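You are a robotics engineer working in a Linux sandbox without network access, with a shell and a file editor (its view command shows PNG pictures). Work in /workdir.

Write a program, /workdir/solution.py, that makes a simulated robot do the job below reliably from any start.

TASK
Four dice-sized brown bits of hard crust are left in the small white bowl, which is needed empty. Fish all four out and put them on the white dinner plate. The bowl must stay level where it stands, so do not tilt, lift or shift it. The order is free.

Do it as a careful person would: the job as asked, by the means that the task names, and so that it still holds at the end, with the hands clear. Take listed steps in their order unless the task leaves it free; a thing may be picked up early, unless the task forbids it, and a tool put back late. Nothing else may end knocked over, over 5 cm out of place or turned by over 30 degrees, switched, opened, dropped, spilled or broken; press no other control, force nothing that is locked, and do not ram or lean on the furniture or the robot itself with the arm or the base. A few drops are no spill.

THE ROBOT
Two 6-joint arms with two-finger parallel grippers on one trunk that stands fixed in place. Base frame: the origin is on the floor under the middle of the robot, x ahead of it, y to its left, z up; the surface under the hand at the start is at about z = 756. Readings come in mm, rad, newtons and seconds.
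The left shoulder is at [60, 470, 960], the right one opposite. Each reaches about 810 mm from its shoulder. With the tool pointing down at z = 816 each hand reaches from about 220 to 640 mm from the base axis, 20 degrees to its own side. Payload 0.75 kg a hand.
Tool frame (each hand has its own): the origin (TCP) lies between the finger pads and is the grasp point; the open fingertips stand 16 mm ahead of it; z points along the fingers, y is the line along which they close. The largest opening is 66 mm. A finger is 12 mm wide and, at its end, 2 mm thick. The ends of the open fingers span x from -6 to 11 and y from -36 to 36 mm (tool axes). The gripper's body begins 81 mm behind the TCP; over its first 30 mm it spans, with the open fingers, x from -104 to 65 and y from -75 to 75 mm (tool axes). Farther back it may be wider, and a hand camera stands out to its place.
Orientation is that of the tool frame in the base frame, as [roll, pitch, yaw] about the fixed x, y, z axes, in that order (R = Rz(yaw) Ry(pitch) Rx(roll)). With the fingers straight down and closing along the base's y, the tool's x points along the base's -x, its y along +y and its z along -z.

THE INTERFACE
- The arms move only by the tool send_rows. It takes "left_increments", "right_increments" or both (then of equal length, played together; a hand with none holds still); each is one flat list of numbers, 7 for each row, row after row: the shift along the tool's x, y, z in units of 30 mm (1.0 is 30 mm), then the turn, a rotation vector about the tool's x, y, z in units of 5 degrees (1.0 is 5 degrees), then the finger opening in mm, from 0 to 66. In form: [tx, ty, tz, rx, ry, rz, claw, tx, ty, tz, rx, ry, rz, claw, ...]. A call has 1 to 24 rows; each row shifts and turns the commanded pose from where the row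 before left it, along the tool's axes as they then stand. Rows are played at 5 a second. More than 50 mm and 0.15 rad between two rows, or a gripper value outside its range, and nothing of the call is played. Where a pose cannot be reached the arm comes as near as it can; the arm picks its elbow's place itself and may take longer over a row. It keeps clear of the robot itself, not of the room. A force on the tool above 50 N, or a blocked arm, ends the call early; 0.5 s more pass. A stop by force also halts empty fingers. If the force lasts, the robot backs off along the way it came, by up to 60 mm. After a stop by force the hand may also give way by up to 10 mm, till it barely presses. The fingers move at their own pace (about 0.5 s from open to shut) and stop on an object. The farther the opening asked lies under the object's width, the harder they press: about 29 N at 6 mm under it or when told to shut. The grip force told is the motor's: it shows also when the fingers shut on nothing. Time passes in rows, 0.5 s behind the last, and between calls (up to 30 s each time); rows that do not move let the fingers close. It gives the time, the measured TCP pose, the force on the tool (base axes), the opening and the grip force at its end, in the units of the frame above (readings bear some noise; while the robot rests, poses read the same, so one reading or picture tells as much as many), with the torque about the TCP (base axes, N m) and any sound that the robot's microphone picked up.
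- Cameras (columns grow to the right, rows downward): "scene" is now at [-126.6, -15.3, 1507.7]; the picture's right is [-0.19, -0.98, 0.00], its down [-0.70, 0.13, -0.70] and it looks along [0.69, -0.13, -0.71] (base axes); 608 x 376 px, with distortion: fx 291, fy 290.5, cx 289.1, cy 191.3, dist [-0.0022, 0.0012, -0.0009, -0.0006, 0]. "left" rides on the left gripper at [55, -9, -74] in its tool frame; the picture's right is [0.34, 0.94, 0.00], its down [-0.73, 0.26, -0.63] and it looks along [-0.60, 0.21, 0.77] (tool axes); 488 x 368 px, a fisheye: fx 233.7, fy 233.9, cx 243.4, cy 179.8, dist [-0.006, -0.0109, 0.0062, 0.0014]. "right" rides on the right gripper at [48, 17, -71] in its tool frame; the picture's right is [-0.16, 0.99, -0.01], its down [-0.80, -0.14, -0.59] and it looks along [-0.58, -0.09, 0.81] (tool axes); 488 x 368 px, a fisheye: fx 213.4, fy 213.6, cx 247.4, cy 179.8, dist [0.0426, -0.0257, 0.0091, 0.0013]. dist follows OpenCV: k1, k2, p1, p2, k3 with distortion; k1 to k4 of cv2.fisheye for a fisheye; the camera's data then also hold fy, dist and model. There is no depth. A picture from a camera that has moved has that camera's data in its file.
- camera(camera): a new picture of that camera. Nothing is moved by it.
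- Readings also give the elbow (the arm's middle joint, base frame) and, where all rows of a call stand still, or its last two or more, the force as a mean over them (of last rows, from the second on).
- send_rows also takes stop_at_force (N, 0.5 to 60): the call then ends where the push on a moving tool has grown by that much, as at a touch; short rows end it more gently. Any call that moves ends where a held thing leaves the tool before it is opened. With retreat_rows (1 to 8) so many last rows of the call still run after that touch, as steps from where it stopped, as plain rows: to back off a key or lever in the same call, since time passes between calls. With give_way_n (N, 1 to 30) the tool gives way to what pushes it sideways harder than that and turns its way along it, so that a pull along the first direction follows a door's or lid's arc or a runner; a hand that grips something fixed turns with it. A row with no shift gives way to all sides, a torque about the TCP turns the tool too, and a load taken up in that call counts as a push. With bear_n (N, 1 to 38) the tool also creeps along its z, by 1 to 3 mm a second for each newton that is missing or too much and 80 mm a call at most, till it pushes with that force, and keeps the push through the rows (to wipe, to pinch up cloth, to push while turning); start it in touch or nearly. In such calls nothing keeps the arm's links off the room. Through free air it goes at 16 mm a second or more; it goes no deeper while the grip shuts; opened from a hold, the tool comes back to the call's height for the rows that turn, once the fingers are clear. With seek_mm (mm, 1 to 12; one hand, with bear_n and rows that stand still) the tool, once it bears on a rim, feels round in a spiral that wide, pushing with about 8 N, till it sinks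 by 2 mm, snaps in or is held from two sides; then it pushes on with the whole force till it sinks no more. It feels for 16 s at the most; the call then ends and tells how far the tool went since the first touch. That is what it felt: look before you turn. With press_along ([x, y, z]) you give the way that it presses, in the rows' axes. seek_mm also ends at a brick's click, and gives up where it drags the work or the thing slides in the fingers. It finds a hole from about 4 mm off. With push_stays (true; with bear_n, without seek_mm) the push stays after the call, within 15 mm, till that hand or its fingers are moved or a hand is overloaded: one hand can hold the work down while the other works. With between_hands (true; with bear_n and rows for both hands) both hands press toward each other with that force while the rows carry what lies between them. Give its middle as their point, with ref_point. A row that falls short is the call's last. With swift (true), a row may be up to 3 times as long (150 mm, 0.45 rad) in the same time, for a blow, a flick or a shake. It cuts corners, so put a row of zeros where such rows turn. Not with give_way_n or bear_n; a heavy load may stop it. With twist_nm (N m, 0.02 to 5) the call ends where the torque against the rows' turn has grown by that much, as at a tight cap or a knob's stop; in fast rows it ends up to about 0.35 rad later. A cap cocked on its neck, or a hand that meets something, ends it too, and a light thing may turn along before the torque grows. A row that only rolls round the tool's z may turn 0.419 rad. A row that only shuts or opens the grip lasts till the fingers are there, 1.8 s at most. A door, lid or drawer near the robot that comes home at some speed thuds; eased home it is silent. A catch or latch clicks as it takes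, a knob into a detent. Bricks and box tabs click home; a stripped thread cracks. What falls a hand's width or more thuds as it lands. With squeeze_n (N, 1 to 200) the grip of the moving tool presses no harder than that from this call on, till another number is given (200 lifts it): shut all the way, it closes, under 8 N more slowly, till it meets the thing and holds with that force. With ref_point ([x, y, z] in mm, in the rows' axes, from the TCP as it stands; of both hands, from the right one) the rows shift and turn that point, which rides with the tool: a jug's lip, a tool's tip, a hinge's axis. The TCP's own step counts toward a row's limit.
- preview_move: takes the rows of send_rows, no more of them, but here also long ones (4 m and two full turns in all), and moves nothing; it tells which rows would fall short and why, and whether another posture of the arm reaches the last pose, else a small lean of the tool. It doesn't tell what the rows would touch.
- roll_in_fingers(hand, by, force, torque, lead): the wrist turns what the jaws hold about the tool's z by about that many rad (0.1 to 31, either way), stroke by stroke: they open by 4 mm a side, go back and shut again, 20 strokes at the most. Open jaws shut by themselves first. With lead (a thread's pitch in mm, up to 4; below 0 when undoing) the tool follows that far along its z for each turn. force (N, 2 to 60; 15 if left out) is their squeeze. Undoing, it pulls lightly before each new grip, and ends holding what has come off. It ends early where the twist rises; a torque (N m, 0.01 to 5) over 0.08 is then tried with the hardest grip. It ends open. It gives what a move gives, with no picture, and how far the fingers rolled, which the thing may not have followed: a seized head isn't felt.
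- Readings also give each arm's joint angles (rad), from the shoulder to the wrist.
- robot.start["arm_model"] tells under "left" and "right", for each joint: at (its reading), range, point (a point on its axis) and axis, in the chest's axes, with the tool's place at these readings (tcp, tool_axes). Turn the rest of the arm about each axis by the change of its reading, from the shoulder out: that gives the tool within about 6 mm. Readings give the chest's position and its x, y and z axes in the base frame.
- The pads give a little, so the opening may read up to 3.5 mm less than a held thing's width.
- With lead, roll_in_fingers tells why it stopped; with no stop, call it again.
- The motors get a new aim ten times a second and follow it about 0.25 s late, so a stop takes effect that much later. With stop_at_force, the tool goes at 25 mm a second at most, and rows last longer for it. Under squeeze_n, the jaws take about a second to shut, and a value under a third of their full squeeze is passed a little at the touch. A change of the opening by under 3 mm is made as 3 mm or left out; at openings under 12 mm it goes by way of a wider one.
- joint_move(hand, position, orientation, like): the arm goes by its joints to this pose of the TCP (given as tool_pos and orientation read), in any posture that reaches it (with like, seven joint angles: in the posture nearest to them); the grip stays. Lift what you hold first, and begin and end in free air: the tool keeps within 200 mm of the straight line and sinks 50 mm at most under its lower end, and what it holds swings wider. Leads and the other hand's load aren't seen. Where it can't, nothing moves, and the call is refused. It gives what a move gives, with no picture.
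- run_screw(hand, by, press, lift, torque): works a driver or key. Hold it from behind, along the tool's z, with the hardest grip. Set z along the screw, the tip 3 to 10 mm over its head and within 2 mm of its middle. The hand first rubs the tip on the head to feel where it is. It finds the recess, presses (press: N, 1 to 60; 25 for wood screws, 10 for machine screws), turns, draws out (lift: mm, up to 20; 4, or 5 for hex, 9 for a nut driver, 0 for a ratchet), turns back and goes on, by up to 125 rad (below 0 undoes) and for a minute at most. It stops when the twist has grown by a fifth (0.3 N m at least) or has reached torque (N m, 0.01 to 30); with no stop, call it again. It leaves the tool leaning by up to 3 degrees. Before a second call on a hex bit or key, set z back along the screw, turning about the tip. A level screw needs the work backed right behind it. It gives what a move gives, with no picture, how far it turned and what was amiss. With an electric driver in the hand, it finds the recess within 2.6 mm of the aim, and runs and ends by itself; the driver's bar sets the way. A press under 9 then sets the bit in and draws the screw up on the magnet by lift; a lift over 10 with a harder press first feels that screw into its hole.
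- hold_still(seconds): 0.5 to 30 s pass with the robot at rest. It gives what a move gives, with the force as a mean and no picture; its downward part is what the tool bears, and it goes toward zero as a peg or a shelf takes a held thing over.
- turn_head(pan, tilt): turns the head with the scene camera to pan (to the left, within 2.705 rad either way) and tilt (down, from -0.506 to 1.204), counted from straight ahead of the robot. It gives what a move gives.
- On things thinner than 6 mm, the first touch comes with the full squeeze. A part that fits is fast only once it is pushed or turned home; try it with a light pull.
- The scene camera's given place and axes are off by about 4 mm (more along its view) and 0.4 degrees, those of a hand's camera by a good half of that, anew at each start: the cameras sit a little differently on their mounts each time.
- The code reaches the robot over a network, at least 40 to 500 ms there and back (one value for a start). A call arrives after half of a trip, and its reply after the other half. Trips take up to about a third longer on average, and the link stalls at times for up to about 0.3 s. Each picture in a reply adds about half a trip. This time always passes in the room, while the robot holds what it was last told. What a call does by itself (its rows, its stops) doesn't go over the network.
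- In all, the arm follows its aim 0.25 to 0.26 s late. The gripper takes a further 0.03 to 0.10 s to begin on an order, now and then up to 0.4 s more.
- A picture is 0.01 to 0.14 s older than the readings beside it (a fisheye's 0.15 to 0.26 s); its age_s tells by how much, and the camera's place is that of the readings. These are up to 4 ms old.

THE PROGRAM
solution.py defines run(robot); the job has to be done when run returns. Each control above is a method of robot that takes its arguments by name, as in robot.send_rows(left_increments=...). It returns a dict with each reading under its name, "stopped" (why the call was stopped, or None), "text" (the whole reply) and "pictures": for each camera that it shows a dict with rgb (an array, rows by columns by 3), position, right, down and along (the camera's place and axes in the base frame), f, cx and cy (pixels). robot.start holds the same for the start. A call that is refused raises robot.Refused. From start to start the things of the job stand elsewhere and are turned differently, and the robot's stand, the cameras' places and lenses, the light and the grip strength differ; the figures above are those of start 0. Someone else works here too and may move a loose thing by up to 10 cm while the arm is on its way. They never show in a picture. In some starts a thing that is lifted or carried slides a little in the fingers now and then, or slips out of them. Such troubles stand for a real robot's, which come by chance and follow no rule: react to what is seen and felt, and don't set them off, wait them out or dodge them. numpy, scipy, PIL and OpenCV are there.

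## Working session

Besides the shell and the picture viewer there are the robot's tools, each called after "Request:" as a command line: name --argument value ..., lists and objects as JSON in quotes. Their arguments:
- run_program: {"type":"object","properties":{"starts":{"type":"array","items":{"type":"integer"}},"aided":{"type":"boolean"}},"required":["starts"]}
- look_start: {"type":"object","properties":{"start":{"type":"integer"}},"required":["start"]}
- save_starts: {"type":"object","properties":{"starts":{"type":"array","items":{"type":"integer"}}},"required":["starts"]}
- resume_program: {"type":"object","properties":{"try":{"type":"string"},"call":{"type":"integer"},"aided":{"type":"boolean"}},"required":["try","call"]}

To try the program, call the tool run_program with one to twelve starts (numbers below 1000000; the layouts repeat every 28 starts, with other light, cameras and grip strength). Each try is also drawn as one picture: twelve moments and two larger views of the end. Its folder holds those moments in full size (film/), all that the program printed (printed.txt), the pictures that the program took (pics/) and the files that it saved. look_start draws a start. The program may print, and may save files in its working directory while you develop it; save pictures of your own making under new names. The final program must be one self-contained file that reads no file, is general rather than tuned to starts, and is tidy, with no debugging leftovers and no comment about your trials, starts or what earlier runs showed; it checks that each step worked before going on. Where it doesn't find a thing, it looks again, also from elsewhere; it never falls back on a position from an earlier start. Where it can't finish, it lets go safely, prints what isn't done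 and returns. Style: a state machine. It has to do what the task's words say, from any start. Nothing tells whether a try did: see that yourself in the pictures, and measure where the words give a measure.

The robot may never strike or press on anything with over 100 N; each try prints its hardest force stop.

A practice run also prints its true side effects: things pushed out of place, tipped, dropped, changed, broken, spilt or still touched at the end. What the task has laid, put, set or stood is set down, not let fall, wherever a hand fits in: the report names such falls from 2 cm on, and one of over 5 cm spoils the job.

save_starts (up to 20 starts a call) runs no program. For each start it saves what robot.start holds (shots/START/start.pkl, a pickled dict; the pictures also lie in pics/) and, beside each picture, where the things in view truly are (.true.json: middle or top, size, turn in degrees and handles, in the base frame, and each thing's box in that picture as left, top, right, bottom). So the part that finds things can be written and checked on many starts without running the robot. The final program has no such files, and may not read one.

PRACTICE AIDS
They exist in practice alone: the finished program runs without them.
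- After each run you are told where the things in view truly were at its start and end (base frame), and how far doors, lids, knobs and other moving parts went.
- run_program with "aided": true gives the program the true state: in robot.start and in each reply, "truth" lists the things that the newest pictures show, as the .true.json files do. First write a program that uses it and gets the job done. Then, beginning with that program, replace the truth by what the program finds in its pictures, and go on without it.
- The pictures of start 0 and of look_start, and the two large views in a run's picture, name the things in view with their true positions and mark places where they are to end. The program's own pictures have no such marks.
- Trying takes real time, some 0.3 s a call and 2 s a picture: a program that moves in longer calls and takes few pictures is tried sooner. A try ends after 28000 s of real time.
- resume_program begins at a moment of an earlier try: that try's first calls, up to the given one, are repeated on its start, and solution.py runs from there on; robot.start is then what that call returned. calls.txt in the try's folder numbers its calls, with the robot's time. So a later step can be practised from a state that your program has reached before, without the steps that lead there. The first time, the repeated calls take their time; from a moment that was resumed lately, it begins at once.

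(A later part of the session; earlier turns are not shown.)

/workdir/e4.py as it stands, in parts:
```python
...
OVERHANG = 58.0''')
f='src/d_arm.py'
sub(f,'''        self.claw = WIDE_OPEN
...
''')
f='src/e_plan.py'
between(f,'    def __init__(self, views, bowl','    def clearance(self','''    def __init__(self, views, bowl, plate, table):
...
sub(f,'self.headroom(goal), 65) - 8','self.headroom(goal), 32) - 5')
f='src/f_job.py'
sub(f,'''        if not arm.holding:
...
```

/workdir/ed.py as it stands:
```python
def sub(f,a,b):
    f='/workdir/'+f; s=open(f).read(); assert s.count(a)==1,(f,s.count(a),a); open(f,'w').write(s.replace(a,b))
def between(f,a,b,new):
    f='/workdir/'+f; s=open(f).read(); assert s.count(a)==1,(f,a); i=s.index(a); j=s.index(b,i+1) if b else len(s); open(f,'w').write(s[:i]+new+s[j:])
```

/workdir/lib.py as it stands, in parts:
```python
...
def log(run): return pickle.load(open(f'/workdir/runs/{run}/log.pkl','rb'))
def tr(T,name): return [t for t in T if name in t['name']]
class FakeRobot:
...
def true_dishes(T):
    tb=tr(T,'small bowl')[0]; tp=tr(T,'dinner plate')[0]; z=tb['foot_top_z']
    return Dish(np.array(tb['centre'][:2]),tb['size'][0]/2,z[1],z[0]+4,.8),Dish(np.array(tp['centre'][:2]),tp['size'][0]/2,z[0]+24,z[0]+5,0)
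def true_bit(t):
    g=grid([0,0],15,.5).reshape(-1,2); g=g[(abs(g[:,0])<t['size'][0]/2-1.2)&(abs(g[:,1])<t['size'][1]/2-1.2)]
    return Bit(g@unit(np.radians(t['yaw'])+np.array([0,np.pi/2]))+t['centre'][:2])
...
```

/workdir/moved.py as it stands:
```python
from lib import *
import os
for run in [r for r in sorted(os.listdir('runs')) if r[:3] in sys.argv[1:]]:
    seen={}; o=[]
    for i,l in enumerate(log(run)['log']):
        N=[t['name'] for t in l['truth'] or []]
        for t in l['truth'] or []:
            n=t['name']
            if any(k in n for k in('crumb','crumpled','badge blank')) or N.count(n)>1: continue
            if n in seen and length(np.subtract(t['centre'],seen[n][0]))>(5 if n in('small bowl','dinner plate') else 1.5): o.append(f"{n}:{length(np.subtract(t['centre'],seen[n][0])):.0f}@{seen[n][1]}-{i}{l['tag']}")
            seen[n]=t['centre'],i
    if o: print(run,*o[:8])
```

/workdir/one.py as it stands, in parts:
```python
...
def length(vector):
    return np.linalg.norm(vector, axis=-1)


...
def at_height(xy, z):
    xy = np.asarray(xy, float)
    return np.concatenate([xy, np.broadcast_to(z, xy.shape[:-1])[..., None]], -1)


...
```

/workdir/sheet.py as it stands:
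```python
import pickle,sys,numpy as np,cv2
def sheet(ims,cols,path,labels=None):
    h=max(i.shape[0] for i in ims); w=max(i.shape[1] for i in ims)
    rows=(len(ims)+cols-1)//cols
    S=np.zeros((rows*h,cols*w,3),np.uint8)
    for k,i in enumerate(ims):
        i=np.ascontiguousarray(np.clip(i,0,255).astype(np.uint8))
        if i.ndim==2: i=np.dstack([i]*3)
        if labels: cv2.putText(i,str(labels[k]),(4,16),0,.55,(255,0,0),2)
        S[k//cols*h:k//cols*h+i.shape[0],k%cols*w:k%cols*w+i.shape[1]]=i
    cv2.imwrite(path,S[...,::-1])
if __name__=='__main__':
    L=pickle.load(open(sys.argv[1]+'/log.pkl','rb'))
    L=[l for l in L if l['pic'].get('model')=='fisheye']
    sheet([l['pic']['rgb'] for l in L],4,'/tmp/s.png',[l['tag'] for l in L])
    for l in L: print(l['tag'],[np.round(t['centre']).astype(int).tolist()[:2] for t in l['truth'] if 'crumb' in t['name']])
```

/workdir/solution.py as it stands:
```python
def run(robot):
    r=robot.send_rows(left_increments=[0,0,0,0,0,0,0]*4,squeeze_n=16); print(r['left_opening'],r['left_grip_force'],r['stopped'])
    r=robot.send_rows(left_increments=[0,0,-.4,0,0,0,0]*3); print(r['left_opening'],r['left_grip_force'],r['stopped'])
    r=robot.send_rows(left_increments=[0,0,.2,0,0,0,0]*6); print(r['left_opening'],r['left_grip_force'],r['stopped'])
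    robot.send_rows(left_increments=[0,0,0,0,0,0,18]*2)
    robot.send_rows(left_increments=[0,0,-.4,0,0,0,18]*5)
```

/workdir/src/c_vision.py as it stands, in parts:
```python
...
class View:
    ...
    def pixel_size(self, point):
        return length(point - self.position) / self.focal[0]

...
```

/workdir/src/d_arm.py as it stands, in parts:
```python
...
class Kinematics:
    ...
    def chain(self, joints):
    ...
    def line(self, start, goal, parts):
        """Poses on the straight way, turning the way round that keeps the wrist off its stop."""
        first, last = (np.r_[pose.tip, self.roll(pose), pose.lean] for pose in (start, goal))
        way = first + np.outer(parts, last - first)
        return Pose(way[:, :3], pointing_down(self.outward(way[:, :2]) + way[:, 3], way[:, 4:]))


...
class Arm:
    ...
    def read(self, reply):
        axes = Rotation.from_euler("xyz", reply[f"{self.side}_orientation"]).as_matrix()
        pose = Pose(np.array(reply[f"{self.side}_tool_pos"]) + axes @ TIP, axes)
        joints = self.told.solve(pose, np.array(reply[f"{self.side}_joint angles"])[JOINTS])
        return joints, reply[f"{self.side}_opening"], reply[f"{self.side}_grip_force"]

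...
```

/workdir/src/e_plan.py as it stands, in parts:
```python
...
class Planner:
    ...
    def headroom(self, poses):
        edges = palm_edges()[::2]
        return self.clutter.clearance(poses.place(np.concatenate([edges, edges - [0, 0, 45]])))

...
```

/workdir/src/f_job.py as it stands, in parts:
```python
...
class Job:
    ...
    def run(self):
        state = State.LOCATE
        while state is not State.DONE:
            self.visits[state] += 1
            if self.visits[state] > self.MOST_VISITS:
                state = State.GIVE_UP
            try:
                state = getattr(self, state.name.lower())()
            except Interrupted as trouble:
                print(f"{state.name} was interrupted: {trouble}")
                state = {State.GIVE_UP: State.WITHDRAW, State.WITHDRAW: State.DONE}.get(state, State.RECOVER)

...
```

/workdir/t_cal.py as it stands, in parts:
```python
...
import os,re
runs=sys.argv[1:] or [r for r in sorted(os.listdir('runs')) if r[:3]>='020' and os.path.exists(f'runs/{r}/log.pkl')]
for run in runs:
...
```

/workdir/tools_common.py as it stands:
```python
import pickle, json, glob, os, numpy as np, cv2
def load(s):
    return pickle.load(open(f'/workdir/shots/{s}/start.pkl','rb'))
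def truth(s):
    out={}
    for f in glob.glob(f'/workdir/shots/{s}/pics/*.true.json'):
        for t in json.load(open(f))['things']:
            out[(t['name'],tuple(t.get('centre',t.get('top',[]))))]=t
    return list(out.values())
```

Request:
resume_program --try "045_start29" --call 399

```text
start 29: the program ran to its end; ended at 459 s after 5 calls; force stops 0; side effects: crust crumb was pushed out of place; picture: runs/050_start29/film.png
truly, at the start (base frame, mm): dinner plate middle [542.0, 774.0, 770.0], turned -150.0 degrees; crumb of crust middle [403.0, 622.0, 766.0], turned 53.0 degrees; crumb of crust middle [405.0, 571.0, 766.0], turned -85.0 degrees; crumb of crust middle [368.0, 587.0, 766.0], turned 103.0 degrees; small bowl middle [404.0, 589.0, 787.0], turned 145.0 degrees
truly, at the end (base frame, mm): dinner plate middle [532.0, 769.0, 770.0], turned -151.0 degrees; small bowl middle [395.0, 585.0, 787.0], turned 147.0 degrees; crumb of crust middle [565.0, 763.0, 768.0], turned 60.0 degrees; badge press lever middle [693.0, 653.0, 875.0], turned to -0.0 degrees (shut 0.0, open 21.0); badge press middle [725.0, 683.0, 828.0], turned -47.0 degrees; blank coaster middle [364.0, 770.0, 761.0], turned 145.0 degrees; gold bangle middle [488.0, 968.0, 763.0], turned -47.0 degrees; badge blank middle [679.0, 538.0, 763.0], turned -14.0 degrees; heat press platen middle [703.0, 990.0, 817.0], turned to -0.0 degrees (shut 0.0, open 80.0); badge blank middle [822.0, 636.0, 763.0], turned -72.0 degrees; desk top drawer middle [376.0, 816.0, 587.0], slid to 46.2 (shut 0.0, open 447.0); badge blank middle [774.0, 555.0, 763.0], turned -23.0 degrees; glue stick middle [361.0, 986.0, 796.0], turned -47.0 degrees; glue stick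 cap middle [361.0, 986.0, 835.0], turned -47.0 degrees; eraser middle [259.0, 832.0, 764.0], turned -64.0 degrees; jewelry cleaner middle [900.0, 817.0, 803.0], turned -52.0 degrees
truly, parts that move: badge press lever turns from 0 (shut) to 21 (open) degrees: -0 at the start, -0 to -0 on the way, -0 at the end; desk top drawer slides from 0 (shut) to 447 (open) mm: 46.2 at the start, 46.2 to 46.2 on the way, 46.2 at the end; heat press platen turns from 0 (shut) to 80 (open) degrees: -0 at the start, -0 to -0 on the way, -0 at the end
8.8 15.0 None
8.8 16.2 None
8.8 16.2 None
```

```bash
cd /workdir && cat src/*.py > /tmp/f.py && python - <<'EOF'
import ast,re,collections
s=open('/tmp/f.py').read(); t=ast.parse(s)
names=collections.Counter(re.findall(r'[A-Za-z_]\w*',s))
for n in ast.walk(t):
    if isinstance(n,(ast.FunctionDef,ast.ClassDef)) and names[n.name]<2: print('unused',n.name)
    if isinstance(n,ast.Name) and isinstance(n.ctx,ast.Store) and names[n.id]<2: print('unused var',n.id)
    if isinstance(n,ast.alias) and names[n.asname or n.name]<2: print('unused import',n.name)
    if isinstance(n,ast.FunctionDef):
        st={x.id for x in ast.walk(n) if isinstance(x,ast.Name) and isinstance(x.ctx,ast.Store)}|{a.arg for a in n.args.args}; ld={x.id for x in ast.walk(n) if isinstance(x,ast.Name) and isinstance(x.ctx,ast.Load)}
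        if st-ld-{'_','self'}: print(n.name,st-ld)
for i,l in enumerate(s.split('\n')):
    if len(l)>120: print(i,len(l),l)
EOF
```

```text
unused __getitem__
unused locate
unused survey
unused check_bowl
unused approach
unused align
unused descend
unused grasp
unused carry
unused set_down
unused check_plate
unused recover
unused give_up
unused withdraw
668 121         self.camera_shift = (advances[along] - view.pixel_size(told.tip) * view.axes[:, :2] @ shifts[across]) @ told.axes
963 123                 if all(self.headroom(model.line(*leg, np.linspace(0, 1, 24))).min() > wanted for leg in zip(way, way[1:])):
```

```bash
cd /workdir && cat > e.py <<'EOF'
from ed import *
sub('src/d_arm.py','''        self.camera_shift = (advances[along] - view.pixel_size(told.tip) * view.axes[:, :2] @ shifts[across]) @ told.axes
''','''        sideways = view.pixel_size(told.tip) * view.axes[:, :2] @ shifts[across]
        self.camera_shift = (advances[along] - sideways) @ told.axes
''')
sub('src/e_plan.py','''                if all(self.headroom(model.line(*leg, np.linspace(0, 1, 24))).min() > wanted for leg in zip(way, way[1:])):
''','''                legs = (model.line(*leg, np.linspace(0, 1, 24)) for leg in zip(way, way[1:]))
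                if all(self.headroom(leg).min() > wanted for leg in legs):
''')
sub('src/f_job.py','''            except Interrupted as trouble:
''','''            except (Interrupted, self.robot.Refused) as trouble:
''')
EOF
python e.py; cat src/*.py dev.py > solution.py; python -c "import ast;ast.parse(open('solution.py').read())"
```

```text
(no output)
```

Request:
run_program --starts '[40,41,42,43,44,45,46,47]' --aided true

```text
start 40: the program ran to its end; ended at 356 s after 319 calls; force stops 0; side effects: none; picture: runs/051_start40/film.png
truly, at the start (base frame, mm): crumb of crust middle [336.0, -244.0, 766.0], turned -10.0 degrees; dinner plate middle [539.0, -367.0, 770.0], turned 126.0 degrees; crumb of crust middle [352.0, -213.0, 767.0], turned -122.0 degrees; crumb of crust middle [293.0, -215.0, 767.0], turned 4.0 degrees; crumb of crust middle [323.0, -185.0, 767.0], turned -97.0 degrees; small bowl middle [330.0, -221.0, 789.0], turned 46.0 degrees; badge press lever middle [404.0, -475.0, 875.0], turned to -0.0 degrees (shut 0.0, open 21.0); nail polish cap middle [200.0, -535.0, 815.0], turned -107.0 degrees; gel polish cap middle [263.0, -602.0, 815.0], turned -139.0 degrees; badge blank middle [288.0, -475.0, 763.0], turned -156.0 degrees; badge press middle [432.0, -508.0, 828.0], turned -139.0 degrees; badge blank middle [297.0, -544.0, 763.0], turned 178.0 degrees; top coat cap middle [205.0, -613.0, 815.0], turned -139.0 degrees; nail polish bottle middle [200.0, -535.0, 781.0], turned -107.0 degrees; gel polish bottle middle [263.0, -602.0, 781.0], turned -139.0 degrees; badge blank middle [383.0, -603.0, 763.0], turned -164.0 degrees
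truly, at the end (base frame, mm): crumb of crust middle [512.0, -358.0, 768.0], turned 15.0 degrees; dinner plate middle [538.0, -367.0, 770.0], turned 126.0 degrees; crumb of crust middle [544.0, -341.0, 769.0], turned -166.0 degrees; crumb of crust middle [569.0, -365.0, 768.0], turned 35.0 degrees; crumb of crust middle [540.0, -378.0, 768.0], turned -46.0 degrees; small bowl middle [325.0, -212.0, 789.0], turned 47.0 degrees; badge press lever middle [404.0, -475.0, 875.0], turned to -0.0 degrees (shut 0.0, open 21.0); heat press start button middle [637.0, -446.0, 775.0], slid to -0.0 (shut 0.0, open 2.0); badge press middle [432.0, -508.0, 828.0], turned -139.0 degrees; gold bangle middle [724.0, -279.0, 763.0], turned -139.0 degrees; heat press platen middle [740.0, -495.0, 817.0], turned to -0.0 degrees (shut 0.0, open 80.0); silver ring middle [538.0, -568.0, 762.0], turned -139.0 degrees; blank coaster middle [516.0, -143.0, 761.0], turned -5.0 degrees; heat press middle [739.0, -494.0, 788.0], turned -139.0 degrees; glue stick cap middle [747.0, -153.0, 835.0], turned -139.0 degrees; glue stick middle [747.0, -153.0, 796.0], turned -139.0 degrees
truly, parts that move: badge press lever turns from 0 (shut) to 21 (open) degrees: -0 at the start, -0 to -0 on the way, -0 at the end; music keyboard top c key slides from 0 (shut) to 6 (open) mm: -0 at the start, -0 to -0 on the way, -0 at the end; record player record player speed dial turns from 0 (shut) to 120 (open) degrees: 0 at the start, 0 to 0 on the way, 0 at the end; music keyboard high b key slides from 0 (shut) to 6 (open) mm: -0 at the start, -0 to -0 on the way, -0 at the end; music keyboard high a sharp key slides from 0 (shut) to 6 (open) mm: -0 at the start, -0 to -0 on the way, -0 at the end; music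 keyboard high a key slides from 0 (shut) to 6 (open) mm: -0 at the start, -0 to -0 on the way, -0 at the end; desk top drawer slides from 0 (shut) to 447 (open) mm: 57.8 at the start, 57.8 to 57.8 on the way, 57.8 at the end; heat press start button slides from 0 (shut) to 2 (open) mm: -0 at the start, -0 to -0 on the way, -0 at the end
LOCA1 APPR6 GRAS5 SET_4 RAKE1 bowl 10

start 41: the program ran to its end; ended at 371 s after 347 calls; force stops 0; side effects: none; picture: runs/051_start41/film.png
truly, at the start (base frame, mm): 
truly, at the end (base frame, mm): 
truly, parts that move: badge press lever turns from 0 (shut) to 21 (open) degrees: -0 at the start, -0 to -0 on the way, -0 at the end; label maker s key slides from 0 (shut) to 2 (open) mm: -0 at the start, -0 to -0 on the way, -0 at the end; label maker d key slides from 0 (shut) to 2 (open) mm: -0 at the start, -0 to -0 on the way, -0 at the end; heat press start button slides from 0 (shut) to 2 (open) mm: -0 at the start, -0 to -0 on the way, -0 at the end; desk top drawer slides from 0 (shut) to 447 (open) mm: 0 at the start, 0 to 0 on the way, 0 at the end; heat press platen turns from 0 (shut) to 80 (open) degrees: -0 at the start, -0 to -0 on the way, -0 at the end; label maker z key slides from 0 (shut) to 2 (open) mm: -0 at the start, -0 to -0 on the way, -0 at the end
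LIFT was interrupted: stopped in row 1 (left hand): the held thing left the tool; the commanded pose is now the measured one
LOCA1 APPR7 GRAS5 SET_4 RAKE2 bowl 9

start 42: the program ran to its end; ended at 361 s after 360 calls; force stops 0; side effects: none; picture: runs/051_start42/film.png
truly, at the start (base frame, mm): crumb of crust middle [426.0, 173.0, 767.0], turned -67.0 degrees; dinner plate middle [607.0, 263.0, 770.0], turned -159.0 degrees; crumb of crust middle [410.0, 227.0, 767.0], turned -90.0 degrees; crumb of crust middle [369.0, 171.0, 766.0], turned 59.0 degrees; crumb of crust middle [375.0, 207.0, 767.0], turned -95.0 degrees; small bowl middle [394.0, 195.0, 788.0], turned 93.0 degrees; crumpled paper middle [332.0, 483.0, 781.0], turned 136.0 degrees; eraser middle [407.0, 440.0, 764.0], turned -9.0 degrees; blank coaster middle [407.0, 349.0, 762.0], turned 67.0 degrees; whiteboard eraser middle [433.0, 578.0, 774.0], turned -97.0 degrees; crumpled paper middle [320.0, 612.0, 781.0], turned 93.0 degrees; glue stick cap middle [596.0, 527.0, 835.0], turned -87.0 degrees; badge press lever middle [607.0, 65.0, 876.0], turned to -0.0 degrees (shut 0.0, open 21.0); tape roll middle [512.0, 582.0, 766.0], turned -87.0 degrees; glue stick middle [596.0, 527.0, 796.0], turned -87.0 degrees; badge blank middle [590.0, -62.0, 763.0], turned -24.0 degrees
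truly, at the end (base frame, mm): crumb of crust middle [631.0, 265.0, 768.0], turned -47.0 degrees; dinner plate middle [611.0, 267.0, 770.0], turned -158.0 degrees; crumb of crust middle [583.0, 253.0, 769.0], turned -125.0 degrees; crumb of crust middle [601.0, 291.0, 768.0], turned 81.0 degrees; crumb of crust middle [611.0, 237.0, 768.0], turned -86.0 degrees; small bowl middle [395.0, 196.0, 788.0], turned 93.0 degrees; badge press lever middle [607.0, 65.0, 876.0], turned to -0.0 degrees (shut 0.0, open 21.0); heat press start button middle [760.0, 261.0, 776.0], slid to -0.0 (shut 0.0, open 2.0); badge press middle [649.0, 73.0, 829.0], turned -78.0 degrees; gold bangle middle [681.0, 432.0, 763.0], turned -87.0 degrees; blank coaster middle [407.0, 349.0, 762.0], turned 67.0 degrees; glue stick cap middle [596.0, 527.0, 835.0], turned -87.0 degrees; glue stick middle [596.0, 527.0, 796.0], turned -87.0 degrees; heat press platen middle [861.0, 312.0, 817.0], turned to -0.0 degrees (shut 0.0, open 80.0); eraser middle [407.0, 440.0, 764.0], turned -9.0 degrees; silver ring middle [795.0, 108.0, 762.0], turned -87.0 degrees
truly, parts that move: badge press lever turns from 0 (shut) to 21 (open) degrees: -0 at the start, -0 to -0 on the way, -0 at the end; label maker b key slides from 0 (shut) to 2 (open) mm: -0 at the start, -0 to -0 on the way, -0 at the end; label maker n key slides from 0 (shut) to 2 (open) mm: -0 at the start, -0 to -0 on the way, -0 at the end; label maker c key slides from 0 (shut) to 2 (open) mm: -0 at the start, -0 to -0 on the way, -0 at the end; label maker v key slides from 0 (shut) to 2 (open) mm: -0 at the start, -0 to -0 on the way, -0 at the end; label maker x key slides from 0 (shut) to 2 (open) mm: -0 at the start, -0 to -0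 on the way, -0 at the end; label maker z key slides from 0 (shut) to 2 (open) mm: -0 at the start, -0 to -0 on the way, -0 at the end; desk top drawer slides from 0 (shut) to 447 (open) mm: 0 at the start, 0 to 0 on the way, 0 at the end
CARRY was interrupted: stopped in row 5 (left hand): the held thing left the tool; the commanded pose is now the measured one
LOCA1 APPR8 GRAS6 SET_4 RAKE1 bowl 1

start 43: the program ran to its end; ended at 456 s after 349 calls; force stops 0; side effects: none; picture: runs/051_start43/film.png
truly, at the start (base frame, mm): crumb of crust middle [405.0, 149.0, 775.0], turned -58.0 degrees; dinner plate middle [609.0, 216.0, 780.0], turned 1.0 degrees; crumb of crust middle [394.0, 188.0, 775.0], turned 118.0 degrees; crumb of crust middle [359.0, 149.0, 775.0], turned -134.0 degrees; crumb of crust middle [352.0, 192.0, 775.0], turned 49.0 degrees; small bowl middle [370.0, 166.0, 795.0], turned 106.0 degrees; crumpled paper middle [340.0, 500.0, 790.0], turned 129.0 degrees; blank coaster middle [415.0, 349.0, 770.0], turned 37.0 degrees; eraser middle [437.0, 461.0, 773.0], turned -18.0 degrees; badge press lever middle [627.0, 37.0, 884.0], turned to -0.0 degrees (shut 0.0, open 21.0); crumpled paper middle [348.0, 600.0, 790.0], turned 91.0 degrees; whiteboard eraser middle [459.0, 562.0, 782.0], turned -99.0 degrees; nail polish cap middle [597.0, -146.0, 824.0], turned -89.0 degrees; badge blank middle [605.0, -79.0, 772.0], turned -70.0 degrees; nail polish bottle middle [597.0, -146.0, 790.0], turned -89.0 degrees; glue stick cap middle [620.0, 505.0, 844.0], turned -89.0 degrees
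truly, at the end (base frame, mm): crumb of crust middle [623.0, 203.0, 777.0], turned 84.0 degrees; dinner plate middle [616.0, 213.0, 780.0], turned 0.0 degrees; crumb of crust middle [582.0, 204.0, 777.0], turned 27.0 degrees; crumb of crust middle [600.0, 246.0, 778.0], turned -115.0 degrees; crumb of crust middle [628.0, 247.0, 777.0], turned 166.0 degrees; small bowl middle [368.0, 174.0, 795.0], turned 104.0 degrees; badge press lever middle [627.0, 37.0, 884.0], turned to -0.0 degrees (shut 0.0, open 21.0); badge press middle [668.0, 48.0, 837.0], turned -76.0 degrees; heat press start button middle [774.0, 233.0, 784.0], slid to -0.0 (shut 0.0, open 2.0); gold bangle middle [702.0, 406.0, 771.0], turned -89.0 degrees; blank coaster middle [415.0, 349.0, 770.0], turned 37.0 degrees; glue stick cap middle [620.0, 505.0, 844.0], turned -89.0 degrees; silver ring middle [803.0, 78.0, 771.0], turned -89.0 degrees; heat press platen middle [878.0, 279.0, 826.0], turned to -0.0 degrees (shut 0.0, open 80.0); glue stick middle [620.0, 505.0, 805.0], turned -89.0 degrees; heat press middle [875.0, 279.0, 797.0], turned -89.0 degrees
truly, parts that move: badge press lever turns from 0 (shut) to 21 (open) degrees: -0 at the start, -0 to -0 on the way, -0 at the end; label maker delete button slides from 0 (shut) to 2 (open) mm: -0 at the start, -0 to -0 on the way, -0 at the end; desk top drawer slides from 0 (shut) to 447 (open) mm: 0 at the start, 0 to 0 on the way, 0 at the end; heat press start button slides from 0 (shut) to 2 (open) mm: -0 at the start, -0 to -0 on the way, -0 at the end; heat press platen turns from 0 (shut) to 80 (open) degrees: -0 at the start, -0 to -0 on the way, -0 at the end; label maker c key slides from 0 (shut) to 2 (open) mm: -0 at the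 start, -0 to -0 on the way, -0 at the end; label maker x key slides from 0 (shut) to 2 (open) mm: -0 at the start, -0 to -0 on the way, -0 at the end; label maker v key slides from 0 (shut) to 2 (open) mm: -0 at the start, -0 to -0 on the way, -0 at the end
SET_DOWN was interrupted: stopped in row 1 (left hand): the held thing left the tool; the commanded pose is now the measured one
LOCA1 APPR6 GRAS4 SET_4 RAKE2 bowl 8

start 44: the program ran to its end; ended at 384 s after 294 calls; force stops 0; side effects: none; picture: runs/051_start44/film.png
truly, at the start (base frame, mm): crumb of crust middle [429.0, 152.0, 759.0], turned -58.0 degrees; dinner plate middle [618.0, 255.0, 763.0], turned -174.0 degrees; crumb of crust middle [421.0, 196.0, 758.0], turned 7.0 degrees; crumb of crust middle [374.0, 141.0, 758.0], turned 81.0 degrees; crumb of crust middle [374.0, 180.0, 758.0], turned 12.0 degrees; small bowl middle [396.0, 168.0, 780.0], turned 93.0 degrees; eraser middle [393.0, 439.0, 756.0], turned -74.0 degrees; blank coaster middle [372.0, 314.0, 753.0], turned 85.0 degrees; crumpled paper middle [334.0, 504.0, 773.0], turned 133.0 degrees; whiteboard eraser middle [438.0, 550.0, 765.0], turned -97.0 degrees; glue stick cap middle [601.0, 497.0, 827.0], turned -87.0 degrees; crumpled paper middle [326.0, 585.0, 773.0], turned 93.0 degrees; tape roll middle [518.0, 554.0, 758.0], turned -87.0 degrees; glue stick middle [601.0, 497.0, 788.0], turned -87.0 degrees; badge press lever middle [616.0, 74.0, 867.0], turned to -0.0 degrees (shut 0.0, open 21.0); badge blank middle [599.0, -43.0, 755.0], turned -50.0 degrees
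truly, at the end (base frame, mm): crumb of crust middle [671.0, 242.0, 761.0], turned -169.0 degrees; dinner plate middle [652.0, 250.0, 763.0], turned 167.0 degrees; crumb of crust middle [640.0, 228.0, 761.0], turned -176.0 degrees; crumb of crust middle [615.0, 252.0, 760.0], turned 62.0 degrees; crumb of crust middle [699.0, 250.0, 760.0], turned 79.0 degrees; small bowl middle [391.0, 167.0, 780.0], turned 92.0 degrees; badge press lever middle [616.0, 74.0, 867.0], turned to -0.0 degrees (shut 0.0, open 21.0); heat press start button middle [762.0, 230.0, 767.0], slid to -0.0 (shut 0.0, open 2.0); gold bangle middle [685.0, 401.0, 755.0], turned -87.0 degrees; badge press middle [659.0, 73.0, 820.0], turned -91.0 degrees; glue stick cap middle [601.0, 497.0, 827.0], turned -87.0 degrees; heat press platen middle [864.0, 279.0, 809.0], turned to -0.0 degrees (shut 0.0, open 80.0); glue stick middle [601.0, 497.0, 788.0], turned -87.0 degrees; heat press middle [862.0, 279.0, 780.0], turned -87.0 degrees; silver ring middle [795.0, 76.0, 754.0], turned -87.0 degrees; blank coaster middle [372.0, 314.0, 753.0], turned 85.0 degrees
truly, parts that move: badge press lever turns from 0 (shut) to 21 (open) degrees: -0 at the start, -0 to -0 on the way, -0 at the end; label maker delete button slides from 0 (shut) to 2 (open) mm: -0 at the start, -0 to -0 on the way, -0 at the end; desk top drawer slides from 0 (shut) to 447 (open) mm: 0 at the start, 0 to 0 on the way, 0 at the end; heat press platen turns from 0 (shut) to 80 (open) degrees: -0 at the start, -0 to -0 on the way, -0 at the end; heat press start button slides from 0 (shut) to 2 (open) mm: -0 at the start, -0 to -0 on the way, -0 at the end
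SET_DOWN was interrupted: stopped in row 1 (left hand): the held thing left the tool; the commanded pose is now the measured one
LOCA1 APPR5 GRAS4 SET_4 RAKE1 bowl 5

start 45: the program ran to its end; ended at 690 s after 507 calls; force stops 0; side effects: none; picture: runs/051_start45/film.png
truly, at the start (base frame, mm): crumb of crust middle [355.0, 131.0, 773.0], turned 34.0 degrees; dinner plate middle [529.0, 246.0, 778.0], turned 95.0 degrees; crumb of crust middle [356.0, 178.0, 773.0], turned -47.0 degrees; crumb of crust middle [303.0, 141.0, 773.0], turned -97.0 degrees; crumb of crust middle [318.0, 184.0, 773.0], turned -117.0 degrees; small bowl middle [340.0, 161.0, 795.0], turned 75.0 degrees; nail polish cap middle [530.0, -109.0, 822.0], turned -41.0 degrees; blank coaster middle [317.0, 410.0, 768.0], turned 129.0 degrees; badge press lever middle [601.0, 82.0, 882.0], turned to -0.0 degrees (shut 0.0, open 21.0); nail polish bottle middle [530.0, -109.0, 788.0], turned -41.0 degrees; badge blank middle [565.0, -40.0, 770.0], turned -90.0 degrees; eraser middle [358.0, 498.0, 771.0], turned -38.0 degrees; crumpled paper middle [275.0, 543.0, 788.0], turned 135.0 degrees; gel polish cap middle [622.0, -107.0, 822.0], turned -85.0 degrees; top coat cap middle [597.0, -159.0, 822.0], turned -85.0 degrees; gel polish bottle middle [622.0, -107.0, 788.0], turned -85.0 degrees
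truly, at the end (base frame, mm): crumb of crust middle [550.0, 233.0, 775.0], turned -8.0 degrees; dinner plate middle [533.0, 244.0, 778.0], turned 96.0 degrees; crumb of crust middle [507.0, 245.0, 775.0], turned -6.0 degrees; crumb of crust middle [526.0, 213.0, 773.0], turned 73.0 degrees; crumb of crust middle [544.0, 269.0, 776.0], turned -92.0 degrees; small bowl middle [346.0, 162.0, 795.0], turned 77.0 degrees; badge press lever middle [601.0, 82.0, 882.0], turned to -0.0 degrees (shut 0.0, open 21.0); heat press start button middle [714.0, 289.0, 782.0], slid to -0.0 (shut 0.0, open 2.0); badge press middle [644.0, 86.0, 835.0], turned -85.0 degrees; gold bangle middle [630.0, 457.0, 769.0], turned -85.0 degrees; silver ring middle [755.0, 137.0, 769.0], turned -85.0 degrees; glue stick cap middle [541.0, 549.0, 842.0], turned -85.0 degrees; heat press platen middle [814.0, 343.0, 824.0], turned to -0.0 degrees (shut 0.0, open 80.0); blank coaster middle [317.0, 410.0, 768.0], turned 129.0 degrees; glue stick middle [541.0, 549.0, 803.0], turned -85.0 degrees; heat press middle [812.0, 343.0, 795.0], turned -85.0 degrees
truly, parts that move: badge press lever turns from 0 (shut) to 21 (open) degrees: -0 at the start, -0 to -0 on the way, -0 at the end; label maker m key slides from 0 (shut) to 2 (open) mm: -0 at the start, -0 to -0 on the way, -0 at the end; label maker delete button slides from 0 (shut) to 2 (open) mm: -0 at the start, -0 to -0 on the way, -0 at the end; desk top drawer slides from 0 (shut) to 447 (open) mm: 0 at the start, 0 to 0 on the way, 0 at the end; heat press start button slides from 0 (shut) to 2 (open) mm: -0 at the start, -0 to -0 on the way, -0 at the end; heat press platen turns from 0 (shut) to 80 (open) degrees: -0 at the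 start, -0 to -0 on the way, -0 at the end; label maker z key slides from 0 (shut) to 2 (open) mm: -0 at the start, -0 to -0 on the way, -0 at the end
LIFT was interrupted: stopped in row 1 (left hand): the held thing left the tool; the commanded pose is now the measured one
LOCA1 APPR11 RAKE4 GRAS7 SET_4 bowl 6

start 46: the program ran to its end; ended at 414 s after 350 calls; force stops 0; side effects: none; picture: runs/051_start46/film.png
truly, at the start (base frame, mm): crumb of crust middle [350.0, 170.0, 775.0], turned 71.0 degrees; dinner plate middle [570.0, 192.0, 779.0], turned 4.0 degrees; crumb of crust middle [336.0, 210.0, 775.0], turned -55.0 degrees; crumb of crust middle [309.0, 151.0, 775.0], turned 24.0 degrees; crumb of crust middle [310.0, 194.0, 775.0], turned 112.0 degrees; small bowl middle [324.0, 185.0, 796.0], turned 96.0 degrees; crumpled paper middle [320.0, 444.0, 789.0], turned 114.0 degrees; eraser middle [404.0, 436.0, 772.0], turned -50.0 degrees; blank coaster middle [413.0, 338.0, 770.0], turned 105.0 degrees; whiteboard eraser middle [410.0, 546.0, 782.0], turned -94.0 degrees; crumpled paper middle [305.0, 567.0, 789.0], turned 92.0 degrees; glue stick cap middle [578.0, 476.0, 843.0], turned -88.0 degrees; tape roll middle [496.0, 534.0, 774.0], turned -88.0 degrees; glue stick middle [578.0, 476.0, 804.0], turned -88.0 degrees; badge press lever middle [612.0, 7.0, 884.0], turned to -0.0 degrees (shut 0.0, open 21.0); nail polish cap middle [566.0, -174.0, 823.0], turned -88.0 degrees
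truly, at the end (base frame, mm): crumb of crust middle [554.0, 167.0, 777.0], turned 55.0 degrees; dinner plate middle [570.0, 192.0, 779.0], turned 5.0 degrees; crumb of crust middle [582.0, 216.0, 777.0], turned -49.0 degrees; crumb of crust middle [537.0, 193.0, 777.0], turned 73.0 degrees; crumb of crust middle [548.0, 208.0, 777.0], turned 133.0 degrees; small bowl middle [323.0, 187.0, 796.0], turned 96.0 degrees; badge press lever middle [612.0, 7.0, 884.0], turned to -0.0 degrees (shut 0.0, open 21.0); heat press start button middle [736.0, 207.0, 784.0], slid to -0.0 (shut 0.0, open 2.0); blank coaster middle [413.0, 338.0, 770.0], turned 105.0 degrees; gold bangle middle [662.0, 379.0, 771.0], turned -88.0 degrees; badge press middle [655.0, 9.0, 837.0], turned -88.0 degrees; glue stick cap middle [578.0, 476.0, 843.0], turned -88.0 degrees; glue stick middle [578.0, 476.0, 804.0], turned -88.0 degrees; heat press platen middle [839.0, 256.0, 826.0], turned to -0.0 degrees (shut 0.0, open 80.0); eraser middle [404.0, 436.0, 772.0], turned -50.0 degrees; heat press middle [837.0, 256.0, 797.0], turned -88.0 degrees
truly, parts that move: badge press lever turns from 0 (shut) to 21 (open) degrees: -0 at the start, -0 to -0 on the way, -0 at the end; label maker z key slides from 0 (shut) to 2 (open) mm: -0 at the start, -0 to -0 on the way, -0 at the end; label maker v key slides from 0 (shut) to 2 (open) mm: -0 at the start, -0 to -0 on the way, -0 at the end; label maker b key slides from 0 (shut) to 2 (open) mm: -0 at the start, -0 to -0 on the way, -0 at the end; label maker n key slides from 0 (shut) to 2 (open) mm: -0 at the start, -0 to -0 on the way, -0 at the end; desk top drawer slides from 0 (shut) to 447 (open) mm: 0 at the start, 0 to 0 on the way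, 0 at the end; heat press start button slides from 0 (shut) to 2 (open) mm: -0 at the start, -0 to -0 on the way, -0 at the end; heat press platen turns from 0 (shut) to 80 (open) degrees: -0 at the start, -0 to -0 on the way, -0 at the end
LIFT was interrupted: stopped in row 1 (left hand): the held thing left the tool; the commanded pose is now the measured one
CARRY was interrupted: stopped in row 11 (left hand): the held thing left the tool; the commanded pose is now the measured one
LOCA1 APPR7 GRAS5 SET_3 RAKE2 bowl 2

start 47: the program ran to its end; ended at 393 s after 384 calls; force stops 0; side effects: none; picture: runs/051_start47/film.png
truly, at the start (base frame, mm): crumb of crust middle [387.0, 97.0, 762.0], turned -158.0 degrees; dinner plate middle [568.0, 277.0, 766.0], turned -178.0 degrees; crumb of crust middle [392.0, 126.0, 762.0], turned -8.0 degrees; crumb of crust middle [353.0, 82.0, 762.0], turned -178.0 degrees; crumb of crust middle [361.0, 117.0, 762.0], turned 76.0 degrees; small bowl middle [369.0, 100.0, 784.0], turned 100.0 degrees; nail polish cap middle [542.0, -87.0, 810.0], turned -125.0 degrees; nail polish bottle middle [542.0, -87.0, 777.0], turned -125.0 degrees; badge press lever middle [608.0, 109.0, 871.0], turned to -0.0 degrees (shut 0.0, open 21.0); badge blank middle [592.0, -12.0, 758.0], turned -77.0 degrees; top coat cap middle [597.0, -216.0, 811.0], turned -40.0 degrees; blank coaster middle [444.0, 408.0, 757.0], turned 154.0 degrees; eraser middle [364.0, 490.0, 759.0], turned -54.0 degrees; crumpled paper middle [293.0, 531.0, 776.0], turned 136.0 degrees; top coat bottle middle [597.0, -216.0, 777.0], turned -40.0 degrees; badge blank middle [665.0, -20.0, 758.0], turned -99.0 degrees
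truly, at the end (base frame, mm): crumb of crust middle [565.0, 300.0, 764.0], turned -129.0 degrees; dinner plate middle [567.0, 276.0, 766.0], turned -178.0 degrees; crumb of crust middle [578.0, 275.0, 764.0], turned -4.0 degrees; crumb of crust middle [544.0, 271.0, 764.0], turned -160.0 degrees; crumb of crust middle [565.0, 247.0, 764.0], turned -32.0 degrees; small bowl middle [371.0, 102.0, 784.0], turned 106.0 degrees; badge press lever middle [608.0, 109.0, 871.0], turned to -0.0 degrees (shut 0.0, open 21.0); heat press start button middle [738.0, 285.0, 771.0], slid to -0.0 (shut 0.0, open 2.0); badge press middle [651.0, 109.0, 824.0], turned -90.0 degrees; blank coaster middle [444.0, 408.0, 757.0], turned 154.0 degrees; gold bangle middle [650.0, 451.0, 758.0], turned -84.0 degrees; glue stick cap middle [559.0, 542.0, 830.0], turned -84.0 degrees; glue stick middle [559.0, 542.0, 791.0], turned -84.0 degrees; heat press platen middle [836.0, 342.0, 813.0], turned to -0.0 degrees (shut 0.0, open 80.0); silver ring middle [781.0, 134.0, 758.0], turned -84.0 degrees; heat press middle [834.0, 341.0, 784.0], turned -84.0 degrees
truly, parts that move: badge press lever turns from 0 (shut) to 21 (open) degrees: -0 at the start, -0 to -0 on the way, -0 at the end; label maker c key slides from 0 (shut) to 2 (open) mm: -0 at the start, -0 to -0 on the way, -0 at the end; heat press start button slides from 0 (shut) to 2 (open) mm: -0 at the start, -0 to -0 on the way, -0 at the end; desk top drawer slides from 0 (shut) to 447 (open) mm: 0 at the start, 0 to 0 on the way, 0 at the end; heat press platen turns from 0 (shut) to 80 (open) degrees: -0 at the start, -0 to -0 on the way, -0 at the end
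LIFT was interrupted: stopped in row 1 (left hand): the held thing left the tool; the commanded pose is now the measured one
LOCA1 APPR8 GRAS6 SET_4 RAKE2 bowl 3
```

```bash
cd /workdir && python moved.py 051; cat > pm.py <<'EOF'
from lib import *
run=sys.argv[1]; last=None
for i,l in enumerate(log(run)['log']):
    b=tr(l['truth'] or [],'dinner plate')
    if b and (b[0]['centre'],b[0]['yaw'])!=last: last=(b[0]['centre'],b[0]['yaw']); print(i,int(l['r']['clock']),l['tag'],last)
EOF
python pm.py 051_start44; awk '/SET_DOWN$/{p=1} /CHECK_BOWL$/{p=0} p' runs/051_start44/trace.txt | grep -v "pic\|dish" | sed -E 's/ \[\[.*\]\]//' | cut -c1-135 | head -90
```

```text
051_start40 small bowl:11@34-35CHECK_BOWL
051_start44 dinner plate:41@18-19CHECK_BOWL
051_start47 small bowl:7@22-23CHECK_BOWL small bowl:8@31-32CARRY
0 0 LOCATE ([618.0, 255.0, 763.0], -174.0)
19 171 CHECK_BOWL ([658.0, 248.0, 763.0], 168.0)
26 257 CHECK_PLATE ([655.0, 249.0, 763.0], 168.0)
39 376 CHECK_PLATE ([652.0, 250.0, 763.0], 167.0)
  78.6 SET_DOWN
  80.4    move [592.8 260.1 785.3] h80 l[0. 0.] err [-0.5 -1.3  0.9] F [-23.6, 7.9, 2.6] o 11.8
  82.2    move [592.8 260.1 769.3] h80 l[0. 0.] err [-1.1 -0.8 -1.2] F [-10.1, 4.2, 4.2] o 11.8
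  83.1       g [592.5 260.4 766.8] [-19.4, 8.3, 3.0] ([594, 267, 768], 86.0, 17, 24) o 11.8 4.7
  84.1       g [592.9 259.  766.6] [-7.7, 3.4, 4.6] ([595, 265, 768], 86.0, 17, 24) o 11.8 4.4
  85.0       g [591.9 259.4 763.4] [-18.9, 6.3, 2.4] ([594, 266, 765], 86.0, 17, 24) o 11.8 5.0
  86.0       g [593.1 260.  762.4] [-25.4, 8.3, 4.1] ([595, 266, 764], 86.0, 17, 24) o 11.8 4.6
  86.9       g [593.6 259.8 762.2] [-5.2, 2.5, 4.5] ([595, 266, 764], 86.0, 16, 24) o 11.8 4.6
  87.8       g [593.2 260.  761.9] [-13.2, 4.8, 5.2] ([595, 266, 763], 86.0, 15, 24) o 11.8 4.7
  87.8    felt 1.6
  89.0       grip [592.1 260.2 757.5] [17.8, -5.8, 6.4] ([594, 267, 760], 92.0, 0, 24) o 19.5 0.1
  89.9       g [591.3 260.  758. ] [21.5, -8.1, -5.9] ([594, 267, 760], 92.0, 0, 24) o 19.8 0.1
  90.8       g [591.2 260.  757.9] [9.4, -3.2, -7.1] ([594, 267, 760], 92.0, 0, 24) o 19.8 0.1
  91.8       g [592.  259.6 759.7] [25.8, -9.3, -7.1] ([594, 267, 760], 92.0, 0, 24) o 19.8 0.1
  93.7    move [592.  259.6 827.6] h80 l[-0.2 -0.3] err [-0.4  0.9 -2.6] F [-1.3, 1.3, -7.3] o 19.8
  93.7 CHECK_PLATE
  95.5    move [601.4 259.4 926.9] h81 l[1.2 5.6] err [-1.2 -0.5 -1.3] F [-0.8, -0.1, -8.1] o 66.0
  95.5    bits [596.9 262.4]:191
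 154.8 SET_DOWN
 157.1    move [630.9 275.2 784.7] h-24 l[-5.2 -0.4] err [0.3 0.6 1.3] F [2.4, -0.9, 4.5] o 14.3
 158.8    move [630.9 275.2 768.7] h-24 l[-5.2 -0.4] err [ 0.4  0.1 -1.2] F [-28.8, 9.3, 2.8] o 14.3
 159.7       g [630.8 274.6 767.1] [-14.0, 4.9, 2.3] ([631, 278, 767], 80.0, 24, 17) o 14.3 3.0
 160.6       g [631.2 274.6 766.1] [9.7, -2.6, 2.7] ([631, 278, 765], 80.0, 24, 17) o 14.3 2.9
 161.6       g [629.9 275.5 764. ] [-28.8, 9.6, 2.5] ([630, 278, 763], 80.0, 23, 17) o 14.3 2.7
 162.5       g [630.1 275.4 763.9] [-25.5, 8.2, 5.8] ([630, 278, 763], 80.0, 23, 17) o 14.3 3.6
 163.5       g [631.5 274.3 761.9] [10.1, -2.8, 4.3] ([631, 278, 762], 77.0, 17, 17) o 14.6 4.5
 164.3    !! stopped in row 1 (left hand): the held thing left the tool; the commanded pose is now the measured one {}
 164.3 RECOVER
 165.4       grip [629.5 274.3 759.3] [-22.7, 5.8, -0.9] ([621, 250, 760], 63.0, 0, 24) o 21.1 0.1
 167.4    move [629.5 274.3 827.6] h-24 l[-5.2 -0.4] err [0.2 1.2 6. ] F [-1.1, 1.0, -7.8] o 21.1
 242.1 SET_DOWN
 244.2    move [673.5 232.7 784.8] h55 l[-4.4 18.8] err [ 2.5 -1.3  4.5] F [6.3, -3.3, 5.4] o 17.7
 246.1    move [673.5 232.7 768.8] h55 l[-4.4 18.8] err [ 0.1 -0.3  1.7] F [7.3, -3.4, 3.8] o 17.7
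 247.0       g [673.5 232.6 769.7] [-13.0, 3.5, 3.6] ([675, 239, 770], -164.0, 33, 17) o 17.7 3.6
 247.9       g [672.4 233.  766.5] [-17.3, 5.1, 4.5] ([675, 239, 767], -164.0, 33, 17) o 17.7 3.3
 248.9       g [674.2 232.6 764.3] [12.7, -4.5, 4.9] ([676, 239, 765], -164.0, 33, 17) o 17.7 3.6
 249.8       g [674.1 232.7 762.7] [22.9, -7.3, 6.6] ([675, 239, 764], -165.0, 28, 17) o 18.0 3.5
 250.8       g [673.2 233.  762.4] [-20.3, 6.3, 5.7] ([674, 239, 764], -165.0, 27, 17) o 17.7 3.6
 251.7       g [673.9 232.8 762.5] [17.0, -6.5, 6.5] ([675, 239, 764], -165.0, 27, 17) o 17.7 3.6
 251.7    felt 2.7
 252.8       grip [674.2 232.6 763.5] [-21.8, 6.6, 8.2] ([675, 241, 761], -168.0, 0, 17) o 25.1 0.1
 253.9       g [673.9 232.6 765.3] [22.6, -7.2, -3.7] ([674, 241, 761], -168.0, 0, 17) o 25.7 0.1
 255.8    move [673.9 232.6 827.6] h55 l[-4.5 19.6] err [0.2 0.2 1.7] F [-2.4, 1.3, -6.9] o 25.7
 255.8 CHECK_PLATE
 257.7    move [629.9 261.4 923.5] h55 l[-3.1 11.7] err [-0.2 -1.7  1.3] F [-1.0, -0.3, -8.4] o 65.7
 257.7    bits [677.  233.3]:105 [705.2 239.4]:123 [621.3 248.4]:197
 353.2 SET_DOWN
 355.3    move [640.9 219.8 784.6] h47 l[-4.1 11.4] err [ 1.9 -0.9  1.2] F [-24.0, 8.0, 1.7] o 17.4
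 357.0    move [640.9 219.8 768.6] h47 l[-4.1 11.4] err [ 1.9 -0.5  0.9] F [6.9, -2.7, 4.7] o 17.4
 358.0       g [640.9 219.5 766.9] [10.3, -5.0, 3.3] ([643, 225, 767], -174.0, 26, 19) o 17.4 3.7
 358.9       g [640.2 219.6 765.8] [6.7, -3.3, 3.4] ([643, 225, 766], -174.0, 26, 19) o 17.4 3.5
 359.9       g [640.7 219.5 764.8] [-6.0, 2.0, 4.0] ([643, 225, 765], -174.0, 26, 19) o 17.4 2.7
 360.8       g [640.2 219.7 763.4] [-10.4, 4.0, 3.4] ([643, 226, 764], -174.0, 25, 19) o 17.4 2.7
 361.7       g [641.3 219.5 763.1] [-27.6, 10.5, 5.9] ([644, 225, 764], -173.0, 24, 19) o 17.4 3.3
 362.9       g [640.7 220.  760.8] [-13.5, 3.7, 6.6] ([643, 225, 762], -174.0, 10, 19) o 17.7 3.6
 363.8       g [641.2 219.9 760.8] [12.5, -5.3, 8.5] ([643, 225, 762], -174.0, 10, 19) o 17.7 3.8
 364.8       g [641.  219.8 760.7] [-19.8, 6.0, 9.8] ([643, 225, 762], -174.0, 10, 19) o 17.7 3.1
 364.8    felt 1.1
 365.9       grip [641.7 219.8 761. ] [3.6, -1.2, 11.6] ([641, 227, 761], -177.0, 0, 19) o 25.1 0.0
 366.8       g [641.5 220.1 761.5] [13.0, -5.3, -2.1] ([641, 227, 761], -177.0, 0, 19) o 25.4 0.0
 367.8       g [641.3 220.2 761.5] [11.3, -3.9, -2.9] ([641, 227, 761], -177.0, 0, 19) o 25.4 0.1
 368.7       g [640.5 220.8 761.5] [16.0, -6.3, -2.1] ([640, 228, 761], -177.0, 0, 19) o 25.4 0.0
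 369.7       g [640.5 220.8 761.5] [3.1, -1.1, -4.5] ([640, 228, 761], -177.0, 0, 19) o 25.4 0.0
 370.6       g [640.7 220.8 761.6] [33.5, -12.6, -5.6] ([640, 228, 761], -177.0, 0, 19) o 25.4 0.0
 371.6       g [640.4 220.9 761.6] [3.4, -2.1, -5.7] ([640, 228, 761], -177.0, 0, 19) o 25.4 0.0
 372.5       g [640.2 220.9 763.8] [-6.9, 2.3, -6.8] ([640, 228, 761], -176.0, 0, 19) o 25.7 0.0
 374.4    move [640.2 220.9 827.6] h47 l[-4.4 12.2] err [-0.6  1.  -0.3] F [-0.7, 1.2, -7.7] o 25.7
 374.4 CHECK_PLATE
 376.2    move [628.6 259.9 923.4] h47 l[-4.7 10.9] err [0.8 1.5 2.9] F [-3.9, 1.5, -8.4] o 65.7
 376.2    bits [641.5 223.7]:156 [673.5 234.7]:104 [701.7 240. ]:126 [618.3 250.6]:198
```

```bash
cd /workdir && cat > t_lay.py <<'EOF'
from lib import *
import os
A=[]
for run in [r for r in sorted(os.listdir('runs')) if r[:3]>=sys.argv[1] and os.path.exists(f'runs/{r}/log.pkl')]:
    D=log(run); L=D['log']; o=[]
    T=L[-1]['truth'] or []
    P=tr(T,'dinner plate')
    if not P: continue
    rest=[c['foot_top_z'][0] for c in tr(T,'crumb') if length(np.subtract(c['centre'],P[0]['centre'])[:2])<60]
    if not rest: continue
    pf=np.median(rest)
    for l in L:
        if l['tag']!='SET_DOWN' or not l['truth']: continue
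        a=Arm(FakeRobot(D['start']),l['h']); q=a.read(l['r'])[0]; a.model.zero=l['zero']; p=a.model.chain(q)[0]
        c=min(tr(l['truth'],'crumb'),key=lambda c:length(p.tip-c['centre']),default=None)
        if c is None or length(p.tip-c['centre'])>25: continue
        d=p.z-(c['foot_top_z'][0]-pf)-l['plate']['floor']; o.append(f"{d:.0f}/t{c['tilt']}"); A.append((d,c['tilt']))
    print(run[:3],run[9:],*o,end=' | ')
A=np.array(A); print('\n',len(A),np.percentile(A[:,0],[0,2,10,25,50,75,90,98,100]))
EOF
python t_lay.py 026
```

```text
026 14 5/t12 8/t14 7/t22 3/t8 | 026 15 6/t13 5/t17 4/t8 | 026 16 4/t14 7/t20 7/t7 9/t59 | 026 17 2/t10 1/t4 2/t0 6/t29 | 026 18 5/t17 6/t22 7/t12 5/t10 | 026 19 4/t3 7/t12 7/t15 10/t26 | 026 20 6/t13 3/t85 8/t22 | 028 21 4/t20 4/t9 7/t12 6/t7 | 030 27 6/t11 7/t11 3/t7 | 031 27 2/t0 3/t4 5/t7 6/t14 | 032 23 3/t16 4/t12 4/t10 | 032 24 7/t21 4/t4 9/t25 11/t24 | 033 1 2/t2 6/t28 4/t7 4/t5 | 033 28 2/t9 5/t14 5/t10 4/t12 | 033 30 8/t18 6/t5 5/t6 9/t162 | 033 31 9/t37 6/t42 5/t8 5/t17 | 033 32 3/t14 2/t0 2/t1 3/t8 | 035 1 26/t24 | 036 1 25/t8 | 037 1 26/t9 | 038 1 5/t11 3/t2 6/t8 | 038 29 3/t3 6/t20 4/t9 5/t9 | 039 1 26/t20 | 041 1 3/t9 6/t15 7/t18 9/t23 | 042 33 4/t21 5/t9 4/t15 6/t21 | 042 34 2/t9 6/t16 6/t12 6/t75 | 042 35 3/t5 6/t9 4/t1 4/t6 | 042 36 4/t22 5/t26 6/t23 8/t44 | 042 37 4/t8 6/t15 5/t15 7/t21 | 042 38 4/t6 5/t17 6/t21 11/t40 | 042 39 6/t18 7/t21 4/t15 6/t20 | 044 29 3/t5 7/t20 7/t13 5/t9 | 044 33 0/t10 5/t16 8/t30 6/t19 | 045 29 2/t5 6/t20 7/t15 7/t14 | 051 40 3/t10 8/t23 4/t13 4/t6 | 051 42 4/t9 6/t22 8/t17 6/t10 | 051 43 4/t11 8/t19 2/t1 3/t11 | 051 44 6/t17 8/t24 9/t34 8/t27 | 051 45 2/t2 5/t15 4/t17 5/t91 | 051 46 2/t7 2/t1 2/t1 | 051 47 6/t8 6/t14 5/t24 4/t3 | 
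 146 [ 0.4  1.7  2.3  3.8  5.2  6.7  8.4 25.5 26.1]
```

```bash
cd /workdir && python - <<'EOF'
s=open('t_lay.py').read()
s=s.replace("""        if l['tag']!='SET_DOWN' or not l['truth']: continue
""","""        if l['tag'] not in('SET_DOWN','ALIGN') or not l['truth'] or 34<=int(run[:3])<=39: continue
""").replace("""        if c is None or""","""        if l['tag']=='ALIGN' and c:
            b=true_bit(c); pts=at_height(b.points-b.xy-0.9*BIT_HEIGHT*p.axes[:2,2],0)@p.axes; continue
        if c is None or""").replace("""o.append(f"{d:.0f}/t{c['tilt']}"); A.append((d,c['tilt']))""","""h=-(pts@p.axes[2]).min(); A.append((d,h))""").replace("    print(run[:3],run[9:],*o,end=' | ')\n","")
s+="""
print(np.polyfit(A[:,1],A[:,0],1),np.percentile(A[:,0]-A[:,1],[0,2,10,25,50,75,90,98,100]),np.percentile(A[:,1],[0,50,100]))
"""
open('t_lay2.py','w').write(s)
EOF
python t_lay2.py 026
```

```text
 135 [ 0.4  1.6  2.3  3.8  5.2  6.6  8.1  9.6 10.9]
[1.2 3.3] [-0.2  0.7  1.7  2.5  3.7  4.8  5.9  7.1  8.8] [0.  1.4 5.7]
```

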